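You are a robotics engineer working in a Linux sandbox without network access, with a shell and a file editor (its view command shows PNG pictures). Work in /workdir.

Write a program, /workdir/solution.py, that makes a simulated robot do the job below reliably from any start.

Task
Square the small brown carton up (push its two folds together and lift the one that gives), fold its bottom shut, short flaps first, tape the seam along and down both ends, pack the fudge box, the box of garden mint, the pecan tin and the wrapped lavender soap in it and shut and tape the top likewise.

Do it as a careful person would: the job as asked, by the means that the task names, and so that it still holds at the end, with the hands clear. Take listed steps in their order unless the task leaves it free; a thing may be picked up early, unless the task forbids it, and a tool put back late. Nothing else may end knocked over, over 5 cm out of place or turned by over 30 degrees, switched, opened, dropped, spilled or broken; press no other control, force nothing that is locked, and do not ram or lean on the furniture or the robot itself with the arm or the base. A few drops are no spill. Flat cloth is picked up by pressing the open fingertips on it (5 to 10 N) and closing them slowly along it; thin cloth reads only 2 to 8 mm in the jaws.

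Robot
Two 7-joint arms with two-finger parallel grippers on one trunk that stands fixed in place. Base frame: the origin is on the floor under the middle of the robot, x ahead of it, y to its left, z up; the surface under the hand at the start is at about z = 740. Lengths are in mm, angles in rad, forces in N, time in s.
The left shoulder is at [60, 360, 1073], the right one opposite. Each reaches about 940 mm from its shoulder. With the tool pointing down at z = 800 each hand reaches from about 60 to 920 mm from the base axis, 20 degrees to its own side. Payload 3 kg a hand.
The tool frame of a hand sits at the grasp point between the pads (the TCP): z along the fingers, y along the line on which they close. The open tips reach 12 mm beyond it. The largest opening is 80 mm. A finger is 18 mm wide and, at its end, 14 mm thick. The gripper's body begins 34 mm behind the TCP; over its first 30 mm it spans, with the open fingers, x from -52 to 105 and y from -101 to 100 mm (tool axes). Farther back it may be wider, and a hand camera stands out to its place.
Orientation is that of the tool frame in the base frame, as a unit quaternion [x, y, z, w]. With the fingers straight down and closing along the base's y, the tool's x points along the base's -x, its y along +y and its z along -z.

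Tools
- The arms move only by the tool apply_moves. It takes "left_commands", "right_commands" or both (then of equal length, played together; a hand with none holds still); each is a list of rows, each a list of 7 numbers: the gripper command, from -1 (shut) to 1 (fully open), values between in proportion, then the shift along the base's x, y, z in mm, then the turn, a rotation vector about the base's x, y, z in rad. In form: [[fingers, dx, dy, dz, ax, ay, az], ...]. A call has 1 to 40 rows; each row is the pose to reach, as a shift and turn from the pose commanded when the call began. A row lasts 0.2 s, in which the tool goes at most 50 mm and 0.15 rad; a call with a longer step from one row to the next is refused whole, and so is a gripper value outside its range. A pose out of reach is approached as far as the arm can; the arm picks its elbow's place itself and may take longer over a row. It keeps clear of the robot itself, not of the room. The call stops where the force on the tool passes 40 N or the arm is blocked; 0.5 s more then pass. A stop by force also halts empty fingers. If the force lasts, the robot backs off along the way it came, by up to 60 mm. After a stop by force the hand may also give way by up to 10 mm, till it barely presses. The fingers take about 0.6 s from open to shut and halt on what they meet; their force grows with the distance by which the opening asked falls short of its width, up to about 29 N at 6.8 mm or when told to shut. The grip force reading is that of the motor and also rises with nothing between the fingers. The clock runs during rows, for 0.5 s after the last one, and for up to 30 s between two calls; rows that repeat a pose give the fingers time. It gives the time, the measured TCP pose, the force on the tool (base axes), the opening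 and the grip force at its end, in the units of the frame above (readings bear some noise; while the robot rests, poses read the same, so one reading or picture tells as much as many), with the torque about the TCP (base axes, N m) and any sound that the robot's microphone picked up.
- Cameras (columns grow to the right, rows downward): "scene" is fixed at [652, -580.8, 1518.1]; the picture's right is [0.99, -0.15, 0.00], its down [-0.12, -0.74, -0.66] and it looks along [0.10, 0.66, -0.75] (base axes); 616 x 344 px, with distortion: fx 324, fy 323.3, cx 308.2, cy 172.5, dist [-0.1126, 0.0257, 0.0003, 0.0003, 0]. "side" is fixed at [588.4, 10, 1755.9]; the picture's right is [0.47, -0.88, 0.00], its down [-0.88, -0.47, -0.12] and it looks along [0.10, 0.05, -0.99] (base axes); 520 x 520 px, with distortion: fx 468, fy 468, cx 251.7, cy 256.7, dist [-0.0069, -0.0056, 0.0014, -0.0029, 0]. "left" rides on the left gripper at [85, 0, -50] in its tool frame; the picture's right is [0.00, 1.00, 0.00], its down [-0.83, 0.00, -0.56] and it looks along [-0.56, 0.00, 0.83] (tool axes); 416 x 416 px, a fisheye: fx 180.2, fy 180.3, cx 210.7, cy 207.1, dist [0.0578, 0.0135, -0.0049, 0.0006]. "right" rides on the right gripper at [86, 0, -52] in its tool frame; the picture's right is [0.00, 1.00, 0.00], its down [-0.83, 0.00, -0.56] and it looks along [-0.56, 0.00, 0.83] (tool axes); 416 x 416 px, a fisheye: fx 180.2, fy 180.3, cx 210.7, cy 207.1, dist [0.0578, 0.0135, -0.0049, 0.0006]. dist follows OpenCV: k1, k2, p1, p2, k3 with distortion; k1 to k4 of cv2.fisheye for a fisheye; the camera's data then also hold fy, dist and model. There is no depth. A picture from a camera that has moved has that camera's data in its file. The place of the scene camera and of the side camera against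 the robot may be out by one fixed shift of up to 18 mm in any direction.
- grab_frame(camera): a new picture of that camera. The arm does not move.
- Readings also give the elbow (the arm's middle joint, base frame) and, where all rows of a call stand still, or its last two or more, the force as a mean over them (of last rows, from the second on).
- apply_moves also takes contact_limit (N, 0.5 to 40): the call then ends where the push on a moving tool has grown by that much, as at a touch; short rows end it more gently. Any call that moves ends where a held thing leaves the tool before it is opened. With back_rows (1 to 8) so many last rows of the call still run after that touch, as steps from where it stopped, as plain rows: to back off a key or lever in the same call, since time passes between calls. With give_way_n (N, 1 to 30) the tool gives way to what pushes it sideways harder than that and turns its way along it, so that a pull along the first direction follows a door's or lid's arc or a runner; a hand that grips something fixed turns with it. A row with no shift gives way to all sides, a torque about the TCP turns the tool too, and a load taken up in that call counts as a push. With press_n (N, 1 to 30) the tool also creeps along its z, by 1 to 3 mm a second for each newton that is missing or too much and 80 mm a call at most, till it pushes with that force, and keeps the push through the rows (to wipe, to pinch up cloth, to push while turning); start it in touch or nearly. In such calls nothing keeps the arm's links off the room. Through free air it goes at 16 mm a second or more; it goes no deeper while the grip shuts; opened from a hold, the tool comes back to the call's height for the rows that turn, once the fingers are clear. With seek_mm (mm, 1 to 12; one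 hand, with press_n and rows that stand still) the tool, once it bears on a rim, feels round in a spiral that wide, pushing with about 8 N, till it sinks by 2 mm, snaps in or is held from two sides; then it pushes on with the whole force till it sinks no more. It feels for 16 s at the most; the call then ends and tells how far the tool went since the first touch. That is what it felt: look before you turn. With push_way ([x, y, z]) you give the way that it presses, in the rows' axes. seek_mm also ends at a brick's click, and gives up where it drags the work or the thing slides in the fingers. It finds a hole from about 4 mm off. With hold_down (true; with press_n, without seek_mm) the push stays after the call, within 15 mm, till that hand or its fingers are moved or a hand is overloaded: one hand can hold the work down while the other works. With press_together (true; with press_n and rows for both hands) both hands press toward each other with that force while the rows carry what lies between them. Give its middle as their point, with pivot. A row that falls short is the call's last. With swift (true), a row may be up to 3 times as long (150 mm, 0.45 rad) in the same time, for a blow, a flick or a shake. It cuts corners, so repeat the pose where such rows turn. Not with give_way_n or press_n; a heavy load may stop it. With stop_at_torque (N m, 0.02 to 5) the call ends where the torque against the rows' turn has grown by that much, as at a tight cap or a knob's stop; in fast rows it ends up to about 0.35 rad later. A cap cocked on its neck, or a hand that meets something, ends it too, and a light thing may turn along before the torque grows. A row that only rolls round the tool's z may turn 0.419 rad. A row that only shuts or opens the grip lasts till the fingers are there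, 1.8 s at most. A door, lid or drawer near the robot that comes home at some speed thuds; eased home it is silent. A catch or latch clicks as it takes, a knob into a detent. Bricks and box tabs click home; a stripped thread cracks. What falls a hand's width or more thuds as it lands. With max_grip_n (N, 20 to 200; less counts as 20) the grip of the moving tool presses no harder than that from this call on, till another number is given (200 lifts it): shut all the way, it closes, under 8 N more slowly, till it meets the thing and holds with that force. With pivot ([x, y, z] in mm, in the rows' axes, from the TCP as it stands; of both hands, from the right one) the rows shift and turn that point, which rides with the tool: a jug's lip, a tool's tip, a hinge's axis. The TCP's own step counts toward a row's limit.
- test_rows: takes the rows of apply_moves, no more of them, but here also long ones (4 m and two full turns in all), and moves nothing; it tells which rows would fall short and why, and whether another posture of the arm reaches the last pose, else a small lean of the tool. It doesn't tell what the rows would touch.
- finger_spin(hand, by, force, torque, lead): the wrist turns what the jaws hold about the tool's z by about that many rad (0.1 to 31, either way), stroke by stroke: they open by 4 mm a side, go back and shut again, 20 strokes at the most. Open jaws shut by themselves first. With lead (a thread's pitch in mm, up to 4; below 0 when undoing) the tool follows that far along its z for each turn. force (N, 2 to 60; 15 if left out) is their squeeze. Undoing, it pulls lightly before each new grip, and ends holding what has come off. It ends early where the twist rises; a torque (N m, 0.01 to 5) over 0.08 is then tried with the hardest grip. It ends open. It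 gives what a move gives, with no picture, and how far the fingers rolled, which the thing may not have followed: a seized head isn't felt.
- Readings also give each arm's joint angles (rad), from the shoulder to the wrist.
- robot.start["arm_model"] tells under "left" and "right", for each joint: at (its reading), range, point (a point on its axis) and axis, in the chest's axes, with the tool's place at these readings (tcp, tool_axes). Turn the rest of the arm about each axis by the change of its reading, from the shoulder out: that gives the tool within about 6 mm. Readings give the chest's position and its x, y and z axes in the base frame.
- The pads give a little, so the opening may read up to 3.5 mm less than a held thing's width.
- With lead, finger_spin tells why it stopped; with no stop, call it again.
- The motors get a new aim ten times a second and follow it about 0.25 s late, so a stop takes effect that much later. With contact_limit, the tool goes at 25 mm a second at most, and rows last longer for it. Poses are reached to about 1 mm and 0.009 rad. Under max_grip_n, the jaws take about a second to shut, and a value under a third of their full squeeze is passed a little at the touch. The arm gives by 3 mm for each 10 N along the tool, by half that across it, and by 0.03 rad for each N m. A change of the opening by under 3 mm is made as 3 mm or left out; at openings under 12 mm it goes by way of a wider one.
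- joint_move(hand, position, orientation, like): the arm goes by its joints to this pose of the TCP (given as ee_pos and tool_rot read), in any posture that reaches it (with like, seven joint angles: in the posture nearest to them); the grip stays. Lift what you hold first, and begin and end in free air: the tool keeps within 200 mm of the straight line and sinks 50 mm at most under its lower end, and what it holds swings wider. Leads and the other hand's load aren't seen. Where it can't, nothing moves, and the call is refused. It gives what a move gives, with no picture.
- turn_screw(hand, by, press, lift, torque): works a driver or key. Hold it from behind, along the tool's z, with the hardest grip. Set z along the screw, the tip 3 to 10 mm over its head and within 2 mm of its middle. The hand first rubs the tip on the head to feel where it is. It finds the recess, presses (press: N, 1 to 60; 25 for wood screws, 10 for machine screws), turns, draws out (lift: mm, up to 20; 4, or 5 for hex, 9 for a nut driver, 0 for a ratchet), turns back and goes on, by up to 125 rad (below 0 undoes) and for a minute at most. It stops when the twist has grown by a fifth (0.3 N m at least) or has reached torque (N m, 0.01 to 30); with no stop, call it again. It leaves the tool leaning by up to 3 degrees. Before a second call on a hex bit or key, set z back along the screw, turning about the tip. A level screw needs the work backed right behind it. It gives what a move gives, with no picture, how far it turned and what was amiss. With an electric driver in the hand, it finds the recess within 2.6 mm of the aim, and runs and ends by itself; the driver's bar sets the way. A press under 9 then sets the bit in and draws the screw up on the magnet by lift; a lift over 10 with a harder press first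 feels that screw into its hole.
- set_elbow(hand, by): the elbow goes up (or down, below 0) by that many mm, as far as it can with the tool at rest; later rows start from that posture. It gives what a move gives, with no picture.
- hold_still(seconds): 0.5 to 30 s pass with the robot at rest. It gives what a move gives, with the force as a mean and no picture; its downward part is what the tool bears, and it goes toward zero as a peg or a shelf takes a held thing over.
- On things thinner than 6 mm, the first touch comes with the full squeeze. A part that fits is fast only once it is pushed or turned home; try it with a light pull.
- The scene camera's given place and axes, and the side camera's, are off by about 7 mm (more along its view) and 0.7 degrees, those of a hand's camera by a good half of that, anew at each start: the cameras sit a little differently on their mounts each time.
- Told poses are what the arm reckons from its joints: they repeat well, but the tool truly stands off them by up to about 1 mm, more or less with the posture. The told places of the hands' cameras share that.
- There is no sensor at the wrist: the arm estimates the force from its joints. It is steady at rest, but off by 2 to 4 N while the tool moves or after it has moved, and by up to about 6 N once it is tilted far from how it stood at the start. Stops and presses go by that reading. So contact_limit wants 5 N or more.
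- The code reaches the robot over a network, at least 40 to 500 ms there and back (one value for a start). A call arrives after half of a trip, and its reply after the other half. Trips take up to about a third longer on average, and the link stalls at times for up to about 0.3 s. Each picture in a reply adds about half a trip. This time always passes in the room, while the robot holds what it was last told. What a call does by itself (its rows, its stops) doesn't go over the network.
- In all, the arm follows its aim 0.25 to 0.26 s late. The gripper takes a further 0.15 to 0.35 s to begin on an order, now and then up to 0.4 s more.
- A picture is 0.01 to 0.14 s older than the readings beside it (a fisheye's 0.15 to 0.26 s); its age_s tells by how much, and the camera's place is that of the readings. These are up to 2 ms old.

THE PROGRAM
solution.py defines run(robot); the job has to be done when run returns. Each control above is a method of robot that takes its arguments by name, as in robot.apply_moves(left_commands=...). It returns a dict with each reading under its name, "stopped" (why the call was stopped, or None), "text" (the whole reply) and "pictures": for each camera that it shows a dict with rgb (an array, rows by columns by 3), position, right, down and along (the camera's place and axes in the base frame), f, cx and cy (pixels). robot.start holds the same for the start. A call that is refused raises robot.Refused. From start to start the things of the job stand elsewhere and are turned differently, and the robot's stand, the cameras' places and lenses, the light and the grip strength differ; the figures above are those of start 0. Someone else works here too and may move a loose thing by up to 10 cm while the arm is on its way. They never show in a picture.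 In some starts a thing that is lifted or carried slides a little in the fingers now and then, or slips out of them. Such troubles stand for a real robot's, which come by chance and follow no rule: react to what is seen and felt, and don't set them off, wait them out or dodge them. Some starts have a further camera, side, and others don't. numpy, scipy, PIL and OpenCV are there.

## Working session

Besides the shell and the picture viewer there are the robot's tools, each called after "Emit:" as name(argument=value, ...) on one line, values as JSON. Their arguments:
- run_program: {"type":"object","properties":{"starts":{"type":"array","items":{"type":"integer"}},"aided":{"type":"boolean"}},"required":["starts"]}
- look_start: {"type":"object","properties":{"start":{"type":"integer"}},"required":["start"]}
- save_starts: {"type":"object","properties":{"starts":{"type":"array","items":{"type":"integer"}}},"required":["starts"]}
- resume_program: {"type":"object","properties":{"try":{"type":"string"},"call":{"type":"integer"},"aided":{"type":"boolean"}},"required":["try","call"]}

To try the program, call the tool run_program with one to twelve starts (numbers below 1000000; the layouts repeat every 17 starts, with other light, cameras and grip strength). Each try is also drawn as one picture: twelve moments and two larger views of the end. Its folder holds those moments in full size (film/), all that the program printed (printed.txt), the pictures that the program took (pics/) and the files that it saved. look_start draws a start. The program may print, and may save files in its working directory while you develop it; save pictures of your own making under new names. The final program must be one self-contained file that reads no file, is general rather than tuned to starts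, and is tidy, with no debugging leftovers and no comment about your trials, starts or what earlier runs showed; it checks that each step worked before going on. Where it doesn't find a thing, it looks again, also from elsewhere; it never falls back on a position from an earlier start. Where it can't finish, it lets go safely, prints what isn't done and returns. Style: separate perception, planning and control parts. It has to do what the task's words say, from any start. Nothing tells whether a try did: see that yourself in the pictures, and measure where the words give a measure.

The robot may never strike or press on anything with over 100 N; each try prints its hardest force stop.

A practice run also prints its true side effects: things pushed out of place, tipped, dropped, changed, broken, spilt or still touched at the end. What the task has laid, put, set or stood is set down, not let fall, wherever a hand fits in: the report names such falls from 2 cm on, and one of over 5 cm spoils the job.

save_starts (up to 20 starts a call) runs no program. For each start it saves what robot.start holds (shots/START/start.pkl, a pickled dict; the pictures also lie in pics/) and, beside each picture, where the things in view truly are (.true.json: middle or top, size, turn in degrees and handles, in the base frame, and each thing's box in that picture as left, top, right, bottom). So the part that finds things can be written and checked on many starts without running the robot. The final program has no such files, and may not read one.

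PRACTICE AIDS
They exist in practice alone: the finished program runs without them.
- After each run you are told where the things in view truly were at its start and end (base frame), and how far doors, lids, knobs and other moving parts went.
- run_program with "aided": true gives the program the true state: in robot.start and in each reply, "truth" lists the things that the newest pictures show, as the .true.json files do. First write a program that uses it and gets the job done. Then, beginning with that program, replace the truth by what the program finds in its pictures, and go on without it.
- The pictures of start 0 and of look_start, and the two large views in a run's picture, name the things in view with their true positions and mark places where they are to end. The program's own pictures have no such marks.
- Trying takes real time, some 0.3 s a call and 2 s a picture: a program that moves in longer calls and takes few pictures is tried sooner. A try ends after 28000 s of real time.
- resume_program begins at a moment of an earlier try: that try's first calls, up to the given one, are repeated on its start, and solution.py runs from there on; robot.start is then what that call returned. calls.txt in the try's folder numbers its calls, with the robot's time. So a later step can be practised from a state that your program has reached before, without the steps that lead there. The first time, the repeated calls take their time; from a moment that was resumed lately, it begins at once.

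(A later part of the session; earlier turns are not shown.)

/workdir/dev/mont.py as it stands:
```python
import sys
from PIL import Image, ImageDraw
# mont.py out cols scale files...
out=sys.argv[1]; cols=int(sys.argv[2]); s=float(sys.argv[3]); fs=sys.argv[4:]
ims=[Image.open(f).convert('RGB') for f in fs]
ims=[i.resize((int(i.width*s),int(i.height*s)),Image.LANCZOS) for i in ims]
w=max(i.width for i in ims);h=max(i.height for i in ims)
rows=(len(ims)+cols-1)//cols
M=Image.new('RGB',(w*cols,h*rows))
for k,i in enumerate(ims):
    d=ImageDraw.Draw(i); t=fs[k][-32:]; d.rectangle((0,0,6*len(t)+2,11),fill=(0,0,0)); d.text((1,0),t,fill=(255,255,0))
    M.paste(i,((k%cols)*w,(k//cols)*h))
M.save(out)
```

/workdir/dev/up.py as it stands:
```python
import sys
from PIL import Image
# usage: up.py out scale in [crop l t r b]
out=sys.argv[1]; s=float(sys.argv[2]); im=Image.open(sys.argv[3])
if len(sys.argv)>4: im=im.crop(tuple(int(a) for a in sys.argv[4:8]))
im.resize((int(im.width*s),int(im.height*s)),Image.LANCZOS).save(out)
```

Emit:
resume_program(try="043_start8", call=176, aided=true)

```text
start 8: the program ran to its end; ended at 424 s after 29 calls; force stops 0; side effects: cp gun is still touched; picture: runs/044_start8/film.png
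truly, at the start (base frame, mm): small brown carton middle [624.0, -102.0, 742.0], turned -88.0 degrees; fudge box middle [643.0, 136.0, 760.0], turned 53.0 degrees; small brown carton inside top [579.0, -103.0, 818.0], turned -88.0 degrees; box of garden mint middle [564.0, 197.0, 764.0], turned 53.0 degrees; pecan tin middle [702.0, 213.0, 763.0], turned 53.0 degrees; wrapped lavender soap middle [626.0, 271.0, 757.0], turned 53.0 degrees; small brown carton front bottom flap middle [535.0, -104.0, 742.0], turned to 0.0 degrees (shut 90.0, open 0.0); small brown carton left bottom flap middle [538.0, -74.0, 748.0], turned to 0.0 degrees (shut 90.0, open 0.0); small brown carton back bottom flap middle [539.0, -254.0, 751.0], turned to 0.0 degrees (shut 90.0, open 0.0); wooden gift tray middle [631.0, 202.0, 745.0], turned 53.0 degrees; small brown carton left wall middle [623.0, -71.0, 748.0], turned to 2.0 degrees (shut 90.0, open 0.0); small brown carton back wall middle [628.0, -251.0, 751.0], turned to 178.0 degrees (shut 90.0, open 0.0); small brown carton right bottom flap middle [543.0, -284.0, 744.0], turned to -0.0 degrees (shut 90.0, open 0.0); small brown carton right wall middle [628.0, -282.0, 744.0], turned to 2.0 degrees (shut 90.0, open 0.0); small brown carton left top flap middle [708.0, -69.0, 748.0], turned to 0.0 degrees (shut 90.0, open 0.0); small brown carton front top flap middle [712.0, -99.0, 742.0], turned to 0.0 degrees (shut 90.0, open 0.0)
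truly, at the end (base frame, mm): small brown carton middle [692.0, -177.0, 866.0], turned -1.0 degrees; fudge box middle [643.0, 136.0, 760.0], turned 53.0 degrees; small brown carton inside top [694.0, -101.0, 911.0], turned -1.0 degrees; box of garden mint middle [564.0, 197.0, 764.0], turned 53.0 degrees; pecan tin middle [702.0, 213.0, 763.0], turned 53.0 degrees; wrapped lavender soap middle [626.0, 271.0, 757.0], turned 53.0 degrees; blue tape gun middle [568.0, -374.0, 1078.0], turned 16.0 degrees; lid middle [650.0, 560.0, 1010.0], turned 90.0 degrees; small brown carton front bottom flap middle [693.0, -139.0, 917.0], turned to 90.3 degrees (shut 90.0, open 0.0); small brown carton left bottom flap middle [627.0, -99.0, 913.0], turned to 90.0 degrees (shut 90.0, open 0.0); water bottle middle [650.0, 560.0, 906.0], turned 90.0 degrees; small brown carton left wall middle [589.0, -98.0, 866.0], turned to 88.9 degrees (shut 90.0, open 0.0); pill dish middle [370.0, 580.0, 810.0], turned 0.0 degrees; small brown carton back bottom flap middle [698.0, -62.0, 917.0], turned to 90.3 degrees (shut 90.0, open 0.0); wooden gift tray middle [631.0, 202.0, 745.0], turned 53.0 degrees; small brown carton right bottom flap middle [764.0, -101.0, 913.0], turned to 90.0 degrees (shut 90.0, open 0.0)
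truly, parts that move: small brown carton front bottom flap turns from 90 (shut) to 0 (open) degrees: 0 at the start, -1.4 to 90.3 on the way, 90.3 at the end; small brown carton left bottom flap turns from 90 (shut) to 0 (open) degrees: 0 at the start, 0 to 92.3 on the way, 90 at the end; small brown carton back bottom flap turns from 90 (shut) to 0 (open) degrees: 0 at the start, -1.4 to 90.3 on the way, 90.3 at the end; small brown carton left wall turns from 90 (shut) to 0 (open) degrees: 2 at the start, 2 to 89.7 on the way, 88.9 at the end; small brown carton back wall turns from 90 (shut) to 0 (open) degrees: 178 at the start, 90.3 to 178 on the way, 91.1 at the end; small brown carton right bottom flap turns from 90 (shut) to 0 (open) degrees: -0 at the start, -0 to 94.3 on the way, 90 at the end; small brown carton right wall turns from 90 (shut) to 0 (open) degrees: 2 at the start, 2 to 89.7 on the way, 88.9 at the end; small brown carton left top flap turns from 90 (shut) to 0 (open) degrees: 0 at the start, 0 to 0 on the way, 0 at the end
[hold] W88.9 B 90,90,90,90 T ?,0,2,5 c[618,-104,866] u-10/0 v-90 |l [664,-68,933] F[-2,0,7] |r [456,-75,1086] F[2,-2,6]
    heard: rip
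[over] W88.9 B 90,90,90,90 T ?,0,2,5 c[619,-104,866] u-9/0 v-90 |l [664,-68,934] F[1,-2,8] |r [339,-55,978] F[-2,0,4]
[-30] W88.9 B 90,90,90,90 T ?,0,1,4 c[623,-104,866] u-8/0 v-90 |l [666,-67,934] F[5,0,7] |r [338,-55,949] F[-8,-2,8]
[-60] W88.9 B 90,90,90,90 T ?,0,1,3 c[628,-104,866] u-7/0 v-90 |l [666,-67,934] F[5,-1,7] |r [339,-56,919] F[-5,-2,9]
     q [-0.67, 0.27, 1.02, 2.86, 2.06, 1.3, -1.42] elbow [203.0, -384.0, 1366.0]
[psi30] W88.9 B 90,90,90,90 T ?,0,1,2 c[654,-105,866] u-4/0 v-90 |r [368,-60,972] F[-8,-2,12]
[psi45] W88.9 B 90,90,90,90 T 0,?,0,2 c[676,-103,866] u-3/-0 v-90 |r [401,-66,1006] F[-16,-2,22]
[psi52] W88.9 B 90,90,90,90 T 0,?,-1,3 c[689,-100,866] u-2/-0 v-90 |r [418,-68,1018] F[-13,-4,25]
    heard: snap
[psi59] W88.9 B 90,90,90,90 T 0,?,0,3 c[697,-100,867] u-1/0 v-90 |r [438,-72,1020] F[1,-3,-4]
[psi66] W88.9 B 90,90,90,90 T 0,?,0,2 c[697,-101,867] u-1/0 v-90 |r [455,-75,1027] F[3,0,-2]
[off20] W88.9 B 90,90,90,90 T 0,?,1,2 c[697,-101,867] u-1/0 v-90 |l [665,-68,934] F[3,-2,8] |r [444,-73,1027] F[4,-1,-3]
[off60] W88.9 B 90,90,90,90 T 0,?,1,2 c[697,-101,866] u-1/-0 v-90 |l [665,-68,934] F[2,0,9] |r [404,-66,1037] F[3,-2,-3]
[away] W88.9 B 90,90,90,90 T 0,?,1,2 c[696,-100,866] u-1/-0 v-90 |l [664,-68,934] F[2,-1,8] |r [360,-60,1187] F[2,-1,-2]
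[free] W88.9 B 90,90,90,90 T 0,?,?,2 c[696,-101,866] u-1/-0 v-90
```

```bash
cd /workdir; tail -12 runs/044_start8/calls.txt | tr '\n' ';'; P=runs/044_start8/pics; python3 dev/up.py v/s1.png 2.5 $(ls $P/*side.png | tail -1) 150 110 360 320;  python3 dev/up.py v/s2.png 2.5 $(ls $P/*scene.png | tail -1) 200 80 410 290; python3 dev/up.py v/s3.png 1.26 $(ls $P/*left.png | tail -1); python3 dev/mont.py v/a.png 3 1 v/s1.png v/s2.png v/s3.png
```

```text
194 409.6 s apply_moves;195 411.4 s apply_moves;196 411.5 s grab_frame;197 413.0 s apply_moves;198 416.4 s apply_moves;199 417.6 s apply_moves;200 417.7 s grab_frame;201 417.9 s grab_frame;202 420.9 s apply_moves;203 421.1 s grab_frame;204 423.8 s apply_moves;205 423.8 s grab_frame;
```

View /workdir/v/a.png

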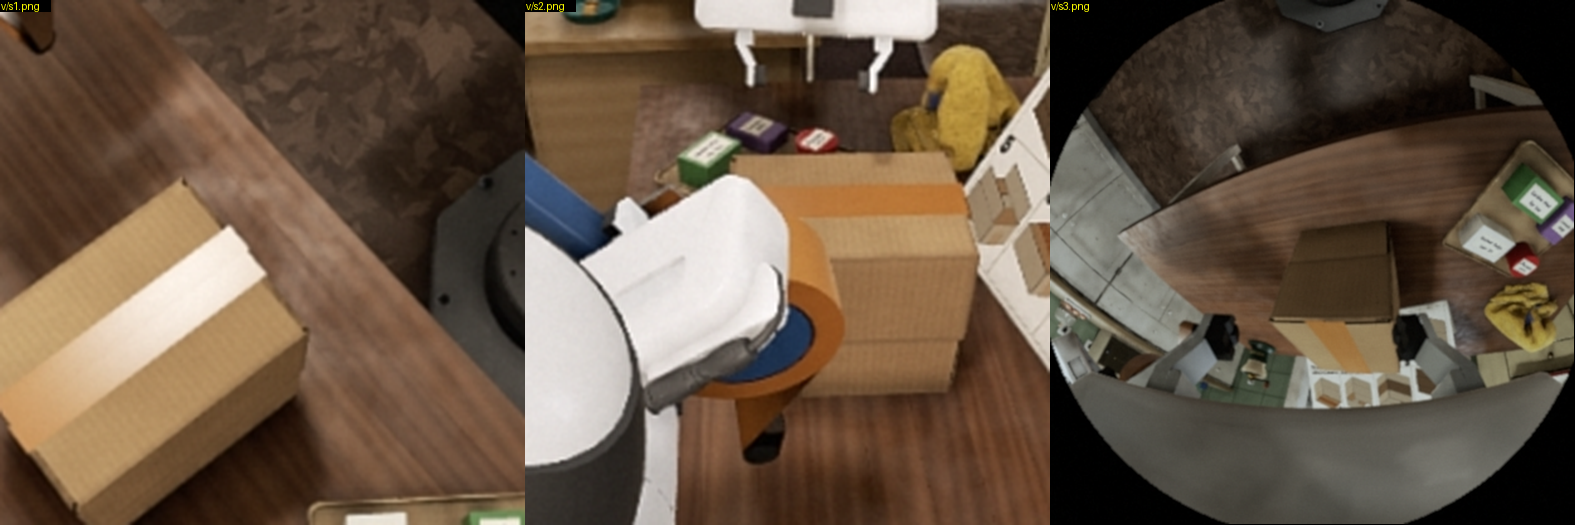

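```bash
cd /workdir; ls; ls dev; ls runs | tail -8; cat dev/lib0.py
```

```text
dev
pics
runs
shots
solution.py
start0
v
cam.py
e1.py
e2.py
e3.py
e4.py
e5.py
e6.py
e7.py
e8.py
e9.py
ik.py
lay.py
lib0.py
mont.py
t.py
up.py
037_start8
038_start8
039_start8
040_start8
041_start8
042_start8
043_start8
044_start8
import math, time, json, pickle
import numpy as np, cv2
from scipy.spatial.transform import Rotation as Rot, Slerp
np.set_printoptions(precision=1, suppress=True, linewidth=160)
def V(*a): return np.array(a, float)
def unit(v): v=np.asarray(v,float); return v/np.linalg.norm(v)
def frame(z, y):
    """tool rotation matrix from finger direction z and closing line y"""
    z=unit(z); y=np.asarray(y,float); y=unit(y-z*(y@z)); return np.column_stack([np.cross(y,z),y,z])
def rz(deg): return Rot.from_euler('z',deg,degrees=True).as_matrix()
def rax(ax,deg): return Rot.from_rotvec(unit(ax)*math.radians(deg)).as_matrix()
DOWN=frame((0,0,-1),(0,1,0))
HANDS=('left','right'); DBG=0
def turn(A,B): return np.linalg.norm(Rot.from_matrix(B@A.T).as_rotvec())
def angles(h,R):
    """swing (x, y) from straight down and twist about the vertical, the twist within the wrist's range"""
    z=R[:,2]; ax=np.cross(V(0,0,-1),z); n=np.linalg.norm(ax); sw=ax/n*math.atan2(n,-z[2]) if n>1e-9 else ax
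    T=Rot.from_rotvec(-sw).as_matrix()@R@DOWN.T; mid=math.radians(-78 if h=='left' else 62)
    return V(sw[0],sw[1],(math.atan2(T[1,0],T[0,0])-mid+math.pi)%(2*math.pi)-math.pi+mid)
def from_angles(a): return Rot.from_rotvec((a[0],a[1],0)).as_matrix()@rz(math.degrees(a[2]))@DOWN
class Rig:
    def __init__(s, robot):
        s.r=robot; s.last=robot.start; s.n=0
        s.p={h:np.array(s.last[h+'_ee_pos'],float) for h in HANDS}
        s.R={h:Rot.from_quat(s.last[h+'_tool_rot']).as_matrix() for h in HANDS}
        s.g={h:(s.last[h+'_gripper_width'] if s.last[h+'_grip_force']<8 else 0) for h in HANDS}
        s.truth={}
        s.note(s.last)
    def note(s,o):
        s.cur=o.get('truth') or []
        for t in (o.get('truth') or []):
            if isinstance(t,dict) and 'name' in t: s.truth[t['name']]=t
    def pos(s,h): return np.array(s.last[h+'_ee_pos'],float)
    def rot(s,h): return Rot.from_quat(s.last[h+'_tool_rot']).as_matrix()
    def force(s,h): return np.array(s.last[h+'_ft_force'],float)
    def sync(s,h): s.p[h]=s.pos(h); s.R[h]=s.rot(h)
    def play(s, paths, **kw):
        """paths: hand -> list of (p,R,g)"""
        n=max(len(v) for v in paths.values())
        for h in paths:
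            k=len(s.line(h,*paths[h][0],step=48,astep=0.145))
            if k>1: paths={a:s.line(a,*paths[a][0],n=k)+paths[a][1:] for a in paths}
        n=max(len(v) for v in paths.values())
        for i in range(0,n,40):
            args={}
            for h,v in paths.items():
                v=v+[v[-1]]*(n-len(v))
                args[h+'_commands']=[[float(np.clip(g/40-1,-1,1))]+[float(a) for a in p-s.p[h]]+[float(a) for a in Rot.from_matrix(R@s.R[h].T).as_rotvec()] for p,R,g in v[i:i+40]]
                s._end=getattr(s,'_end',{}); s._end[h]=v[i:i+40][-1]
            o=s.r.apply_moves(**args,**kw); s.last=o; s.note(o)
            for h in paths:
                s.p[h],s.R[h],s.g[h]=s._end[h]
            extra=[l for l in o['text'].split('\n') if not l.startswith(('time_s','left_','right_','chest','left joints','right joints','truth','stops so far'))]
            if any('heard' in l for l in extra): print('   ',[l for l in extra if 'heard' in l][0][:100])
            for h in paths:
                if np.linalg.norm(s.pos(h)-s.p[h])>5+0.7*np.linalg.norm(s.force(h)) and not o['stopped']: print('   SHORT',h,s.pos(h)-s.p[h],' / '.join(extra)[:200]); s.sync(h)
            if o['stopped']:
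                (None if 'contact_limit' in kw else print('   STOP',o['stopped'][:100]))
                for h in paths: s.sync(h)
                return False
        return True
    def line(s,h,p=None,R=None,g=None,step=40,astep=0.12,frm=None,n=None):
        p0,R0,g0=frm if frm else (s.p[h],s.R[h],s.g[h])
        p=p0 if p is None else np.asarray(p,float); R=R0 if R is None else R; g=g0 if g is None else g
        a,b=angles(h,R0),angles(h,R); f=lambda t: from_angles(a+(b-a)*t)
        tot=max(turn(f(k/8),f((k+1)/8)) for k in range(8))*8
        if n is None: n=max(1,math.ceil(np.linalg.norm(p-p0)/step),math.ceil(tot/astep))
        return [(p0+(p-p0)*k/n,f(k/n),g) for k in range(1,n+1)]
    def via(s,h,pts,step=40,astep=0.12):
        out=[];frm=None
        for q in pts:
            q=tuple(q)+(None,)*(3-len(q))
            out+=s.line(h,*q,step=step,astep=astep,frm=frm); frm=out[-1]
        return out
    def go(s,h,p=None,R=None,g=None,step=40,astep=0.12,**kw):
        return s.play({h:s.line(h,p,R,g,step,astep)},**kw)
    def go2(s,L,Rr,step=40,astep=0.12,**kw):
        a=s.line('left',*L,step=step,astep=astep); b=s.line('right',*Rr,step=step,astep=astep); n=max(len(a),len(b))
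        return s.play({'left':s.line('left',*L,n=n),'right':s.line('right',*Rr,n=n)},**kw)
    def snap(s,cam,name=None):
        o=s.r.grab_frame(camera=cam); s.note(o)
        return o['pictures'][cam]
    def show(s,tag=''):
        o=s.last
        print(tag,'t=%.1f'%o['time_s'],*[f"| {h[0]} p={s.pos(h)} e={s.pos(h)-s.p[h]} F={s.force(h)} w={o[h+'_gripper_width']} gf={o[h+'_grip_force']}" for h in HANDS])

def view(cam,target,right=(0,1,0)):
    a=unit(target-cam); y=np.array(right,float); y=unit(y-a*(a@y)); d=np.cross(a,y)
    R=frame(0.83*a-0.56*d,y)
    return cam-R@V(86,0,-52),R

def ang(g,tag='',cam=None,hands='lr'):
    if cam: g.snap(cam)
    T=g.truth; cur={t['name'] for t in g.cur}
    def a(n):
        n='small brown carton '+n
        return ('%.1f' if 'left wall' in n else '%.0f')%(T[n]['now']+0.001) if n in cur else '?'
    w=[a(n+' wall') for n in ('left','right','back')]
    s='W '+','.join(w)+' B '+','.join(a(n+' bottom flap') for n in ('left','right','front','back'))+' T '+','.join(a(n+' top flap') for n in ('left','right','front','back'))
    c=T.get('small brown carton inside'); c2=T.get('small brown carton') if 'small brown carton' in cur else None
    hs=''.join(f" |{h[0]} {np.round(g.pos(h)).astype(int).tolist()} F{np.round(g.force(h)).astype(int).tolist()} w{g.last[h+'_gripper_width']:.0f}" for h in HANDS if h[0] in hands)
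    print('[%s]'%tag,s,'in',[int(x) for x in c['top']],int(c['yaw']),('t%d'%c2['tilt']) if c2 else '',hs.replace(', ',','))
Z=V(0,0,1)
def gun(g,tag='',cam=None):
    if cam: g.snap(cam)
    t=[t for t in g.cur if t['name']=='blue tape gun']
    R=g.rot('right'); p=g.pos('right')
    if not t: print(tag,'gun unseen F',g.force('right')); return
    t=t[0]
    print(tag,'gun c',R.T@(V(*t['centre'])-p),'h',R.T@(V(*t['handles'][0])-p),'yaw',t['yaw'],'tilt',t['tilt'],t['foot_top_z'],'F',g.force('right'),'T',g.last['right_torque'],'w',g.last['right_gripper_width'])
GRIP=V(-33,-17,-2); ROLLER=V(139,-48,0)
def gun_ori(heading,psi): return rz(heading)@rax((0,1,0),psi)@rax((1,0,0),90)
def gun_pose(roller,G): return roller+G@(GRIP-ROLLER),G@DOWN,0
def gun_low(G):
    """height of the gun's origin when its nose rests on z=0"""
    n=G.T@Z
    return -min((ROLLER+V(0,0,z))@n-r*np.hypot(n[0],n[1]) for z,r in ((-29,10),(-25,12)))
def take_gun(g):
    t=g.truth['blue tape gun']; G0=rz(t['yaw']); C=V(*t['centre'])
    p=C+G0@GRIP
    g.go('right',p+V(0,0,70),G0@DOWN,44); g.go('right',p,step=20); g.go('right',g=0); gun(g,'shut')
    G1=gun_ori(t['yaw'],50); rv=Rot.from_matrix(G1@G0.T).as_rotvec()
    nose=C+G0@(ROLLER+V(0,0,-29)); path=[]
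    for k in range(1,21):
        G=Rot.from_rotvec(rv*k/20).as_matrix()@G0
        o=nose-G@(ROLLER+V(0,0,-29)); o[2]=740+gun_low(G)+max(0,k-13)*8
        path.append((o+G@GRIP,G@DOWN,0))
    g.play({'right':path[:13]}); gun(g,'half'); g.play({'right':path[13:]}); gun(g,'up')
def sq_frames(g):
    c=g.truth['small brown carton inside']; yaw=c['yaw']
    u=rz(yaw)@V(1,0,0); v=rz(yaw)@V(0,1,0)
    return V(c['top'][0],c['top'][1],740)+45*v,u,v
def tipR(i,al):
    """shut hand leaning back by al degrees from the way i that it pushes, camera up and ahead"""
    t=math.radians(al); z=-Z*math.cos(t)+i*math.sin(t); x=i*math.cos(t)+Z*math.sin(t)
    return frame(z,np.cross(z,x))
def tip(p,i,al):
    R=tipR(i,al); return p-9*R[:,0]-12*R[:,2],R,0
def sq_stage(O,u,th,shift):
    t=math.radians(th); A=O+u*(-105+shift)+Z*3.5
    e=u*math.cos(t)+Z*math.sin(t); n=-u*math.sin(t)+Z*math.cos(t)
    C=A+210*u+150*e
    return A,C,e,n
def sq_left(O,u,th,k):
    t=math.radians(th); A,C,e,n=sq_stage(O,u,th,150*(1-math.cos(t))); al=float(np.clip(th-18,0,52))
    hh=1.5+18*math.sin(math.radians(al))
    return tip(A+u*(k-3.5*math.sin(t)+(max(0,hh-5)/math.tan(t)))+Z*(hh-3.5),u,al)
def sq_right(O,u,th,k):
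    t=math.radians(th); A,C,e,n=sq_stage(O,u,th,150*(1-math.cos(t)))
    return tip(C+u*(3.5*math.sin(t)-k)-Z*7.2,-u,-4)
def claw(u,top,be=15,w=70):
    """open hand over a corner: the outer pad at the corner's u, the inner fingertip at its height"""
    t=math.radians(be); z=-Z*math.cos(t)-u*math.sin(t); R=frame(z,-u)
    return top-u*w/math.cos(t)-w/2*R[:,1]-12*z,R,w
def pass1(g,O,u,v):
    g.go2(tip(O-125*u+120*Z,u,0),tip(O+275*u+120*Z,-u,-4)); g.go2(tip(O-115*u+1.5*Z,u,0),tip(O+265*u+1.5*Z,-u,-4),step=20)
    g.go2(sq_left(O,u,2,14),sq_right(O,u,2,14),step=3); ang(g,2)
    K=lambda th: np.interp(th,[6,12,20,30,40,55],[14,11,6,3,2,1])
    for ths in (range(4,21,2),range(23,81,3)):
        g.play({'left':[sq_left(O,u,th,K(th)) for th in ths],'right':[sq_right(O,u,th,K(th)) for th in ths]}); ang(g,ths[-1])
    ths=range(76,19,-4)
    g.play({'left':[sq_left(O,u,th,-3) for th in ths],'right':[sq_right(O,u,th,-3) for th in ths]}); ang(g,'rest')
def pass2(g,O,u,v,top=140):
    def corner(th,shift=None):
        t=math.radians(th); A,C,e,n=sq_stage(O,u,th,150*(1-math.cos(t)) if shift is None else shift)
        return C+3.5*Z+u*3.5*math.sin(t)
    g.go('right',g.p['right']+u*8+Z*40); g.go('right',*claw(u,corner(25)+u*10+Z*30)); g.go('right',*claw(u,corner(25)+u*10+Z*3),step=15)
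    K=lambda th: np.interp(th,[20,40,55],[4,2,1])
    ths=range(25,89,3)
    g.play({'left':[sq_left(O,u,th,K(th)) for th in ths],'right':[claw(u,corner(th)-u*(K(th)+4*th/90)+Z*1) for th in ths]}); ang(g,ths[-1])
    g.play({'right':[(g.p['right'],g.R['right'],70)]*5},press_n=15,push_way=[0,0,-1],hold_down=True); ang(g,'press'); 
    g.go('left',g.p['left']-u*60+Z*150,step=20); ang(g,'alone')
    sh=150*(1-math.cos(math.radians(88)))
    dz=g.pos('right')[2]-claw(u,corner(88))[0][2]; print('dz',dz); g.sync('right')
    def at(th,up): return claw(u,corner(th,sh)+u*(-4+(18/math.tan(math.radians(180-th)) if th>90 else 0))+Z*up)
    for th in range(100,top+1,10):
        g.go('right',*at(th,dz-3*(th<120)),step=6); ang(g,th,hands='r')
    for th in (125,110,95,85):
        p,R,w=at(th,dz+6); g.go('right',p+u*5,step=6); ang(g,th,hands='r')
    g.go('right',g.p['right']+Z*60+u*10); ang(g,'free',hands='')
def side_hand(point,a,d,tilt=30,w=50):
    """open hand whose fingertips bear on a wall at point, pushing along a, the wrist raised toward d"""
    t=math.radians(tilt); z=a*math.cos(t)-d*math.sin(t); x=a*math.sin(t)+d*math.cos(t)
    R=frame(z,np.cross(z,x)); return point-9*x-12*z,R,w
def roll_box(g,c,a,half,off,deg,c_end,lift,sq=4):
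    """squeeze the box at centre c between the hands along a (left to right) and roll it by deg about a"""
    d=rax(a,-deg/2)@Z
    def hands(c,Q,gap): return [side_hand(c+Q@(off+s*a*(half+gap)),-s*Q@a,Q@d) for s in (-1,1)]
    I=np.eye(3)
    g.go2(*hands(c+Z*90,I,30)); g.go2(*hands(c,I,20)); g.go2(*hands(c,I,-sq),step=5); ang(g,'hold')
    way=[(c+Z*lift*k/3,I) for k in (1,2,3)]+[(c+Z*lift+(c_end+Z*25-c-Z*lift)*k/16,rax(a,deg*k/16)) for k in range(1,17)]
    P=[hands(cc,Q,-sq) for cc,Q in way]
    for i in range(0,len(P),4 if DBG else 99):
        Q=P[i:i+(4 if DBG else 99)]; g.play({'left':[p[0] for p in Q],'right':[p[1] for p in Q]}); ang(g,'roll %d'%i)
        if DBG: print('   err',*[(g.pos(h)-g.p[h],np.degrees(Rot.from_matrix(g.rot(h)@g.R[h].T).as_rotvec())) for h in HANDS])
    Q=rax(a,deg); g.go2(*hands(c_end+Z*1,Q,-sq),step=5); ang(g,'down'); g.go2(*hands(c_end+Z*1,Q,20),step=5); g.go2(*hands(c_end+Z*140,Q,60))
def park(g,y=0):
    g.go2((V(480,330,1100),DOWN,80),(V(480,-420,1100),DOWN,80))
def parts(g,end='bottom'):
    for n in ('left','right','front','back'):
        t=g.truth.get('small brown carton %s %s flap'%(n,end)); t and print('  ',n,t['pivot'],t['axis'],t['now'])
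def box_fit(T):
    """centre, axes (u,v,w) and wall angle from the true parts"""
    N='small brown carton'; th=90
    for n in ('left','right','back'):
        if N+' %s wall'%n in T: th=T[N+' %s wall'%n]['now']; th=180-th if n=='back' else th
    t=math.radians(th); e=V(math.cos(t),0,math.sin(t)); n=V(math.sin(t),0,-math.cos(t))
    mid={'front':-75*e-1.75*Z,'back':75*e+1.75*Z,'left':V(-105,0,0)-1.75*n,'right':V(105,0,0)+1.75*n}
    A=[];B=[]
    for s,m in mid.items():
        k=N if s=='front' else N+' %s wall'%s
        if k in T: A.append(m); B.append(T[k]['centre'])
        for end,sg in (('bottom',-1),('top',1)):
            k=N+' %s %s flap'%(s,end)
            if k in T: A.append(m+V(0,sg*(50.5 if s in('front','back') else 47),0)); B.append(T[k]['pivot'])
    A=np.array(A,float);B=np.array(B,float)
    if len(A)<3: return None
    Q=Rot.align_vectors(B-B.mean(0),A-A.mean(0))[0].as_matrix()
    return B.mean(0)-Q@A.mean(0),Q,th
def look_box(g,cams=('side','scene')):
    T={}
    for c in cams:
        g.snap(c); T.update({t['name']:t for t in g.cur})
    g.cur=list(T.values()); return box_fit(T)
def ang(g,tag='',cam=None,hands='lr'):
    if cam: look_box(g,(cam,) if isinstance(cam,str) else cam)
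    T={t['name']:t for t in g.cur}; b=box_fit(T)
    def a(n):
        n='small brown carton '+n
        return '%.0f'%(T[n]['now']+0.001) if n in T else '?'
    s='B '+','.join(a(n+' bottom flap') for n in ('left','right','front','back'))+' T '+','.join(a(n+' top flap') for n in ('left','right','front','back'))
    if b: s='W%.1f '%b[2]+s+' c%s u%.0f/%.0f v%.0f'%(np.round(b[0]).astype(int).tolist(),math.degrees(math.atan2(b[1][1,0],b[1][0,0])),math.degrees(math.asin(b[1][2,0])),math.degrees(math.asin(np.clip(b[1][2,1],-1,1))))
    hs=''.join(f" |{h[0]} {np.round(g.pos(h)).astype(int).tolist()} F{np.round(g.force(h)).astype(int).tolist()}" for h in HANDS if h[0] in hands)
    print('[%s]'%tag,(s+hs).replace(', ',','))
def flat_axes(Q):
    u=unit(Q[:,0]*V(1,1,0)); return u,np.cross(Z,u)
def tip_up(g,h,c,u,v,dbg=True):
    """pinch the upper near flap of the lying tube and stand the tube on its far flaps"""
    hinge=c-50.5*v+76.75*Z; R=frame(v,Z if h=='left' else -Z); p=hinge-50*v
    g.go(h,p-70*v+Z*60,R,50); g.go(h,p-70*v); g.go(h,p,step=20); g.go(h,g=0); ang(g,'pinch','side',hands=h[0])
    piv=c+125.5*v; piv[2]=740; arm=p-piv
    path=[]
    for a in range(5,91,5):
        Q=rax(u,-a); back=200*min(1,a/45)
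        path.append((piv-back*v+Q@arm,Q@R,0))
    for i in range(0,18,3 if dbg else 18):
        g.play({h:path[i:i+(3 if dbg else 18)]}); ang(g,'tip%d'%(5*i+15),'side' if i in(6,15) else None,hands=h[0])
def probe(g,h,poses):
    rows=[[0]+[float(a) for a in p-g.p[h]]+[float(a) for a in Rot.from_matrix(R@g.R[h].T).as_rotvec()] for p,R in [x[:2] for x in poses]]
    o=g.r.test_rows(**{h+'_commands':rows}); return o['text']
def hinge(c,u,v,name,up=True):
    """hinge middle, inward direction of an upper flap of the standing box (u,v level; 'u+','u-','v+','v-')"""
    s=1 if name[1]=='+' else -1
    if name[0]=='u': return c+s*106.75*u+47*Z,-s*u
    return c+s*76.75*v+50.5*Z,-s*v
def flap_dirs(i,deg):
    t=math.radians(deg); return Z*math.cos(t)+i*math.sin(t), -i*math.cos(t)+Z*math.sin(t)   # along, outer normal
def touch(point,n,R,w=0):
    """TCP that puts the fingertips' nearest corner on the plane through point with normal n"""
    m=R.T@n; s=-np.clip(m*8,-1,1)*V(9,14+w/2,0)+V(0,0,12)
    return point-R@s
def stand_axes(Q):
    u=unit(Q[:,0]*V(1,1,0)); return u,np.cross(Z,u)

def cam_down(d):
    """hand straight down with its camera toward d"""
    return frame(-Z,np.cross(-Z,d))
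def lean(R,d,deg):
    """R with the wrist leaning toward d"""
    return rax(np.cross(Z,d),deg)@R
def short_pose(c,u,v,s,deg,hand,r=None,gap=0):
    """shut hand on the short flap at end s, folded by deg"""
    H,i=hinge(c,u,v,'u+' if s>0 else 'u-'); side=np.cross(Z,-i)*hand
    R=lean(cam_down(-i*math.cos(math.radians(50))+side*math.sin(math.radians(50))),-i,15)
    d,n=flap_dirs(i,deg); r=np.interp(deg,[0,50,90,135],[62,55,38,30]) if r is None else r
    return touch(H+d*r+n*(1.75+gap)-side*14,n,R),R,0
def long_pose(c,u,v,s,deg,r=None,gap=0,w=50):
    H,i=hinge(c,u,v,'v+' if s>0 else 'v-'); R=lean(cam_down(-i),-i,25)
    d,n=flap_dirs(i,deg); r=np.interp(deg,[0,50,90],[64,56,40]) if r is None else r
    return touch(H+d*r+n*(1.75+gap),n,R,w),R,w
def both(g,q,**kw): return g.play({'left':[x[0] for x in q],'right':[x[1] for x in q]},**kw)
def up(q,h): return [(p+Z*h,R,w) for p,R,w in q]

def edge_fold(g,h,H,i,R,w,top=90,dbg=True,sink=3):
    """press on a flap's edge and draw it inward"""
    def at(a,sink=sink):
        d,n=flap_dirs(i,a); r=np.interp(a,[0,45,90],[75,75,60])
        tipc=H+d*r+n*1.75*min(1,a/20)-Z*sink
        return tipc+i*np.interp(a,[0,45],[-2,-5])*(-1)*0-12*R[:,2],R,w
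    g.go(h,at(0,-60)[0],R,w); g.go(h,*at(0,-4)); g.go(h,*at(0),step=4); ang(g,'on',hands=h[0])
    A=[0,5,10,15,20,30,45,60,75,90]; A=[a for a in A if a<=top]
    for a0,a1 in zip(A,A[1:]):
        if not g.play({h:[at(a) for a in np.linspace(a0,a1,4)[1:]]}): break
        if dbg or a1 in (30,90): ang(g,a1,hands=h[0])
    g.play({h:[at(a,-3) for a in np.linspace(a1,a1*.4,6)]}); g.go(h,g.p[h]+Z*70)
def hold_flaps(g,c,u,v,at=-70,tilt=40,press=2):
    top=c+Z*52.25+u*at; R=lean(cam_down(-u),-u,tilt); p=touch(top,Z,R,0); p-=v*((p-top)@v)
    g.go('left',p+Z*110,R,80); g.go('left',p+Z*50); g.go('left',p-Z*press,step=8)

def carry(g,h,c,u,v,name,c2,hd2,cam):
    H,i=hinge(c,u,v,name); R=cam_down(cam); hd=math.degrees(math.atan2(u[1],u[0]))
    g.go(h,H+Z*130,R,40); g.go(h,H+Z*58,step=20); g.go(h,g=0)
    Y=rz(hd2-hd); g.go(h,V(c2[0],c2[1],c[2])+Y@(H+Z*60-c),Y@R,step=15,astep=.06)
    g.go(h,g.p[h]-Z*2); g.go(h,g=40); g.go(h,g.p[h]+Z*80)
def jn(g,h='right'): print('     q',np.round(g.last[h+'_joint angles'],2).tolist(),'elbow',np.round(g.last[h+'_elbow']).tolist())
```

```bash
cd /workdir; cat dev/e9.py; cat dev/e8.py; cat runs/044_start8/printed.txt | head -120
```

```text
def run(robot):
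    g=Rig(robot); g.g['right']=0
    c,Q,th=look_box(g,('left','scene','side')); u,v=stand_axes(Q); hd=math.degrees(math.atan2(u[1],u[0]))
    top=c+Z*52.25
    def at(a,z,psi): return gun_pose(top+u*a+Z*z,gun_ori(hd,psi))
    g.go('right',*at(-90,8,55))
    R=lean(cam_down(v),v,30); p=touch(top+u*40+v*45,Z,R,0)
    g.go('left',p+Z*60+v*60,R,40); g.go('left',p+Z*15); g.go('left',p-Z*4,step=5); ang(g,'hold')
    g.go('right',*at(-108.5,8,50),step=5)
    g.play({'right':[at(-108.5-8*math.sin(t),8*math.cos(t),50-40*t/1.571) for t in np.linspace(0,1.571,9)[1:]]}); ang(g,'over','left')
    g.go('right',*at(-116.5,-30,10),step=5); ang(g,'-30'); g.go('right',*at(-116.5,-60,10),step=5); ang(g,'-60'); jn(g)
    for psi in (30,45,52,59,66):
        rel=math.radians(psi+90); blade=-(12*math.sin(rel)*1+26*math.cos(rel))
        g.go('right',*at(-108.5-max(8,blade-4),-60,psi)); ang(g,'psi%d'%psi,hands='r')
    g.go('right',*at(-135,-60,66),step=5); ang(g,'off20'); g.go('right',*at(-175,-50,66),step=8); ang(g,'off60'); g.snap('scene')
    g.go('right',*at(-220,100,66)); ang(g,'away'); g.go('right',*gun_pose(V(600,-380,950),gun_ori(0,55)))
    g.go('left',g.p['left']+Z*100,g=80); ang(g,'free',('side','scene'),hands='')
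    g.go('left',*view(top-u*260+Z*110+v*60,top-u*108-Z*30,v)); g.snap('left'); g.go('left',V(480,330,1100),DOWN); g.snap('side')
def run(robot):
    g=Rig(robot); g.go('left',V(560,400,1050)); h='right'; g.go(h,V(560,-400,1000)); g.snap('side'); O,u,v=sq_frames(g)
    def fit(): return box_fit({t['name']:t for t in g.cur})[0]
    for name,a,b,al in (('lane',-30,10,0),('off',-80,10,0),('lane',-30,10,20),('back',90,10,20),('back',90,10,-20)):
        xy=(O+a*u+b*v)[:2]; z=747+min(5.2,(a+105)*0.035)
        R=tipR(V(0,1,0),al); low=12*math.cos(math.radians(al))+9*abs(math.sin(math.radians(al)))
        g.go(h,V(*xy,z+low+50),R,0); g.go(h,V(*xy,z+low+3)); f0=g.force(h)
        g.go(h,V(*xy,z+low-5),step=3); out=[g.force(h)-f0]; c0=fit()
        for dx,dy in ((-25,0),(0,0)):
            g.go(h,V(xy[0]+dx,xy[1]+dy,z+low-5),step=3); out+=[g.force(h)-f0,np.round(fit()-c0)[:2]]
        print(name,al,*out); g.go(h,V(*xy,z+low+50))
[hold] W88.9 B 90,90,90,90 T ?,0,2,5 c[618,-104,866] u-10/0 v-90 |l [664,-68,933] F[-2,0,7] |r [456,-75,1086] F[2,-2,6]
    heard: rip
[over] W88.9 B 90,90,90,90 T ?,0,2,5 c[619,-104,866] u-9/0 v-90 |l [664,-68,934] F[1,-2,8] |r [339,-55,978] F[-2,0,4]
[-30] W88.9 B 90,90,90,90 T ?,0,1,4 c[623,-104,866] u-8/0 v-90 |l [666,-67,934] F[5,0,7] |r [338,-55,949] F[-8,-2,8]
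[-60] W88.9 B 90,90,90,90 T ?,0,1,3 c[628,-104,866] u-7/0 v-90 |l [666,-67,934] F[5,-1,7] |r [339,-56,919] F[-5,-2,9]
     q [-0.67, 0.27, 1.02, 2.86, 2.06, 1.3, -1.42] elbow [203.0, -384.0, 1366.0]
[psi30] W88.9 B 90,90,90,90 T ?,0,1,2 c[654,-105,866] u-4/0 v-90 |r [368,-60,972] F[-8,-2,12]
[psi45] W88.9 B 90,90,90,90 T 0,?,0,2 c[676,-103,866] u-3/-0 v-90 |r [401,-66,1006] F[-16,-2,22]
[psi52] W88.9 B 90,90,90,90 T 0,?,-1,3 c[689,-100,866] u-2/-0 v-90 |r [418,-68,1018] F[-13,-4,25]
    heard: snap
[psi59] W88.9 B 90,90,90,90 T 0,?,0,3 c[697,-100,867] u-1/0 v-90 |r [438,-72,1020] F[1,-3,-4]
[psi66] W88.9 B 90,90,90,90 T 0,?,0,2 c[697,-101,867] u-1/0 v-90 |r [455,-75,1027] F[3,0,-2]
[off20] W88.9 B 90,90,90,90 T 0,?,1,2 c[697,-101,867] u-1/0 v-90 |l [665,-68,934] F[3,-2,8] |r [444,-73,1027] F[4,-1,-3]
[off60] W88.9 B 90,90,90,90 T 0,?,1,2 c[697,-101,866] u-1/-0 v-90 |l [665,-68,934] F[2,0,9] |r [404,-66,1037] F[3,-2,-3]
[away] W88.9 B 90,90,90,90 T 0,?,1,2 c[696,-100,866] u-1/-0 v-90 |l [664,-68,934] F[2,-1,8] |r [360,-60,1187] F[2,-1,-2]
[free] W88.9 B 90,90,90,90 T 0,?,?,2 c[696,-101,866] u-1/-0 v-90
```

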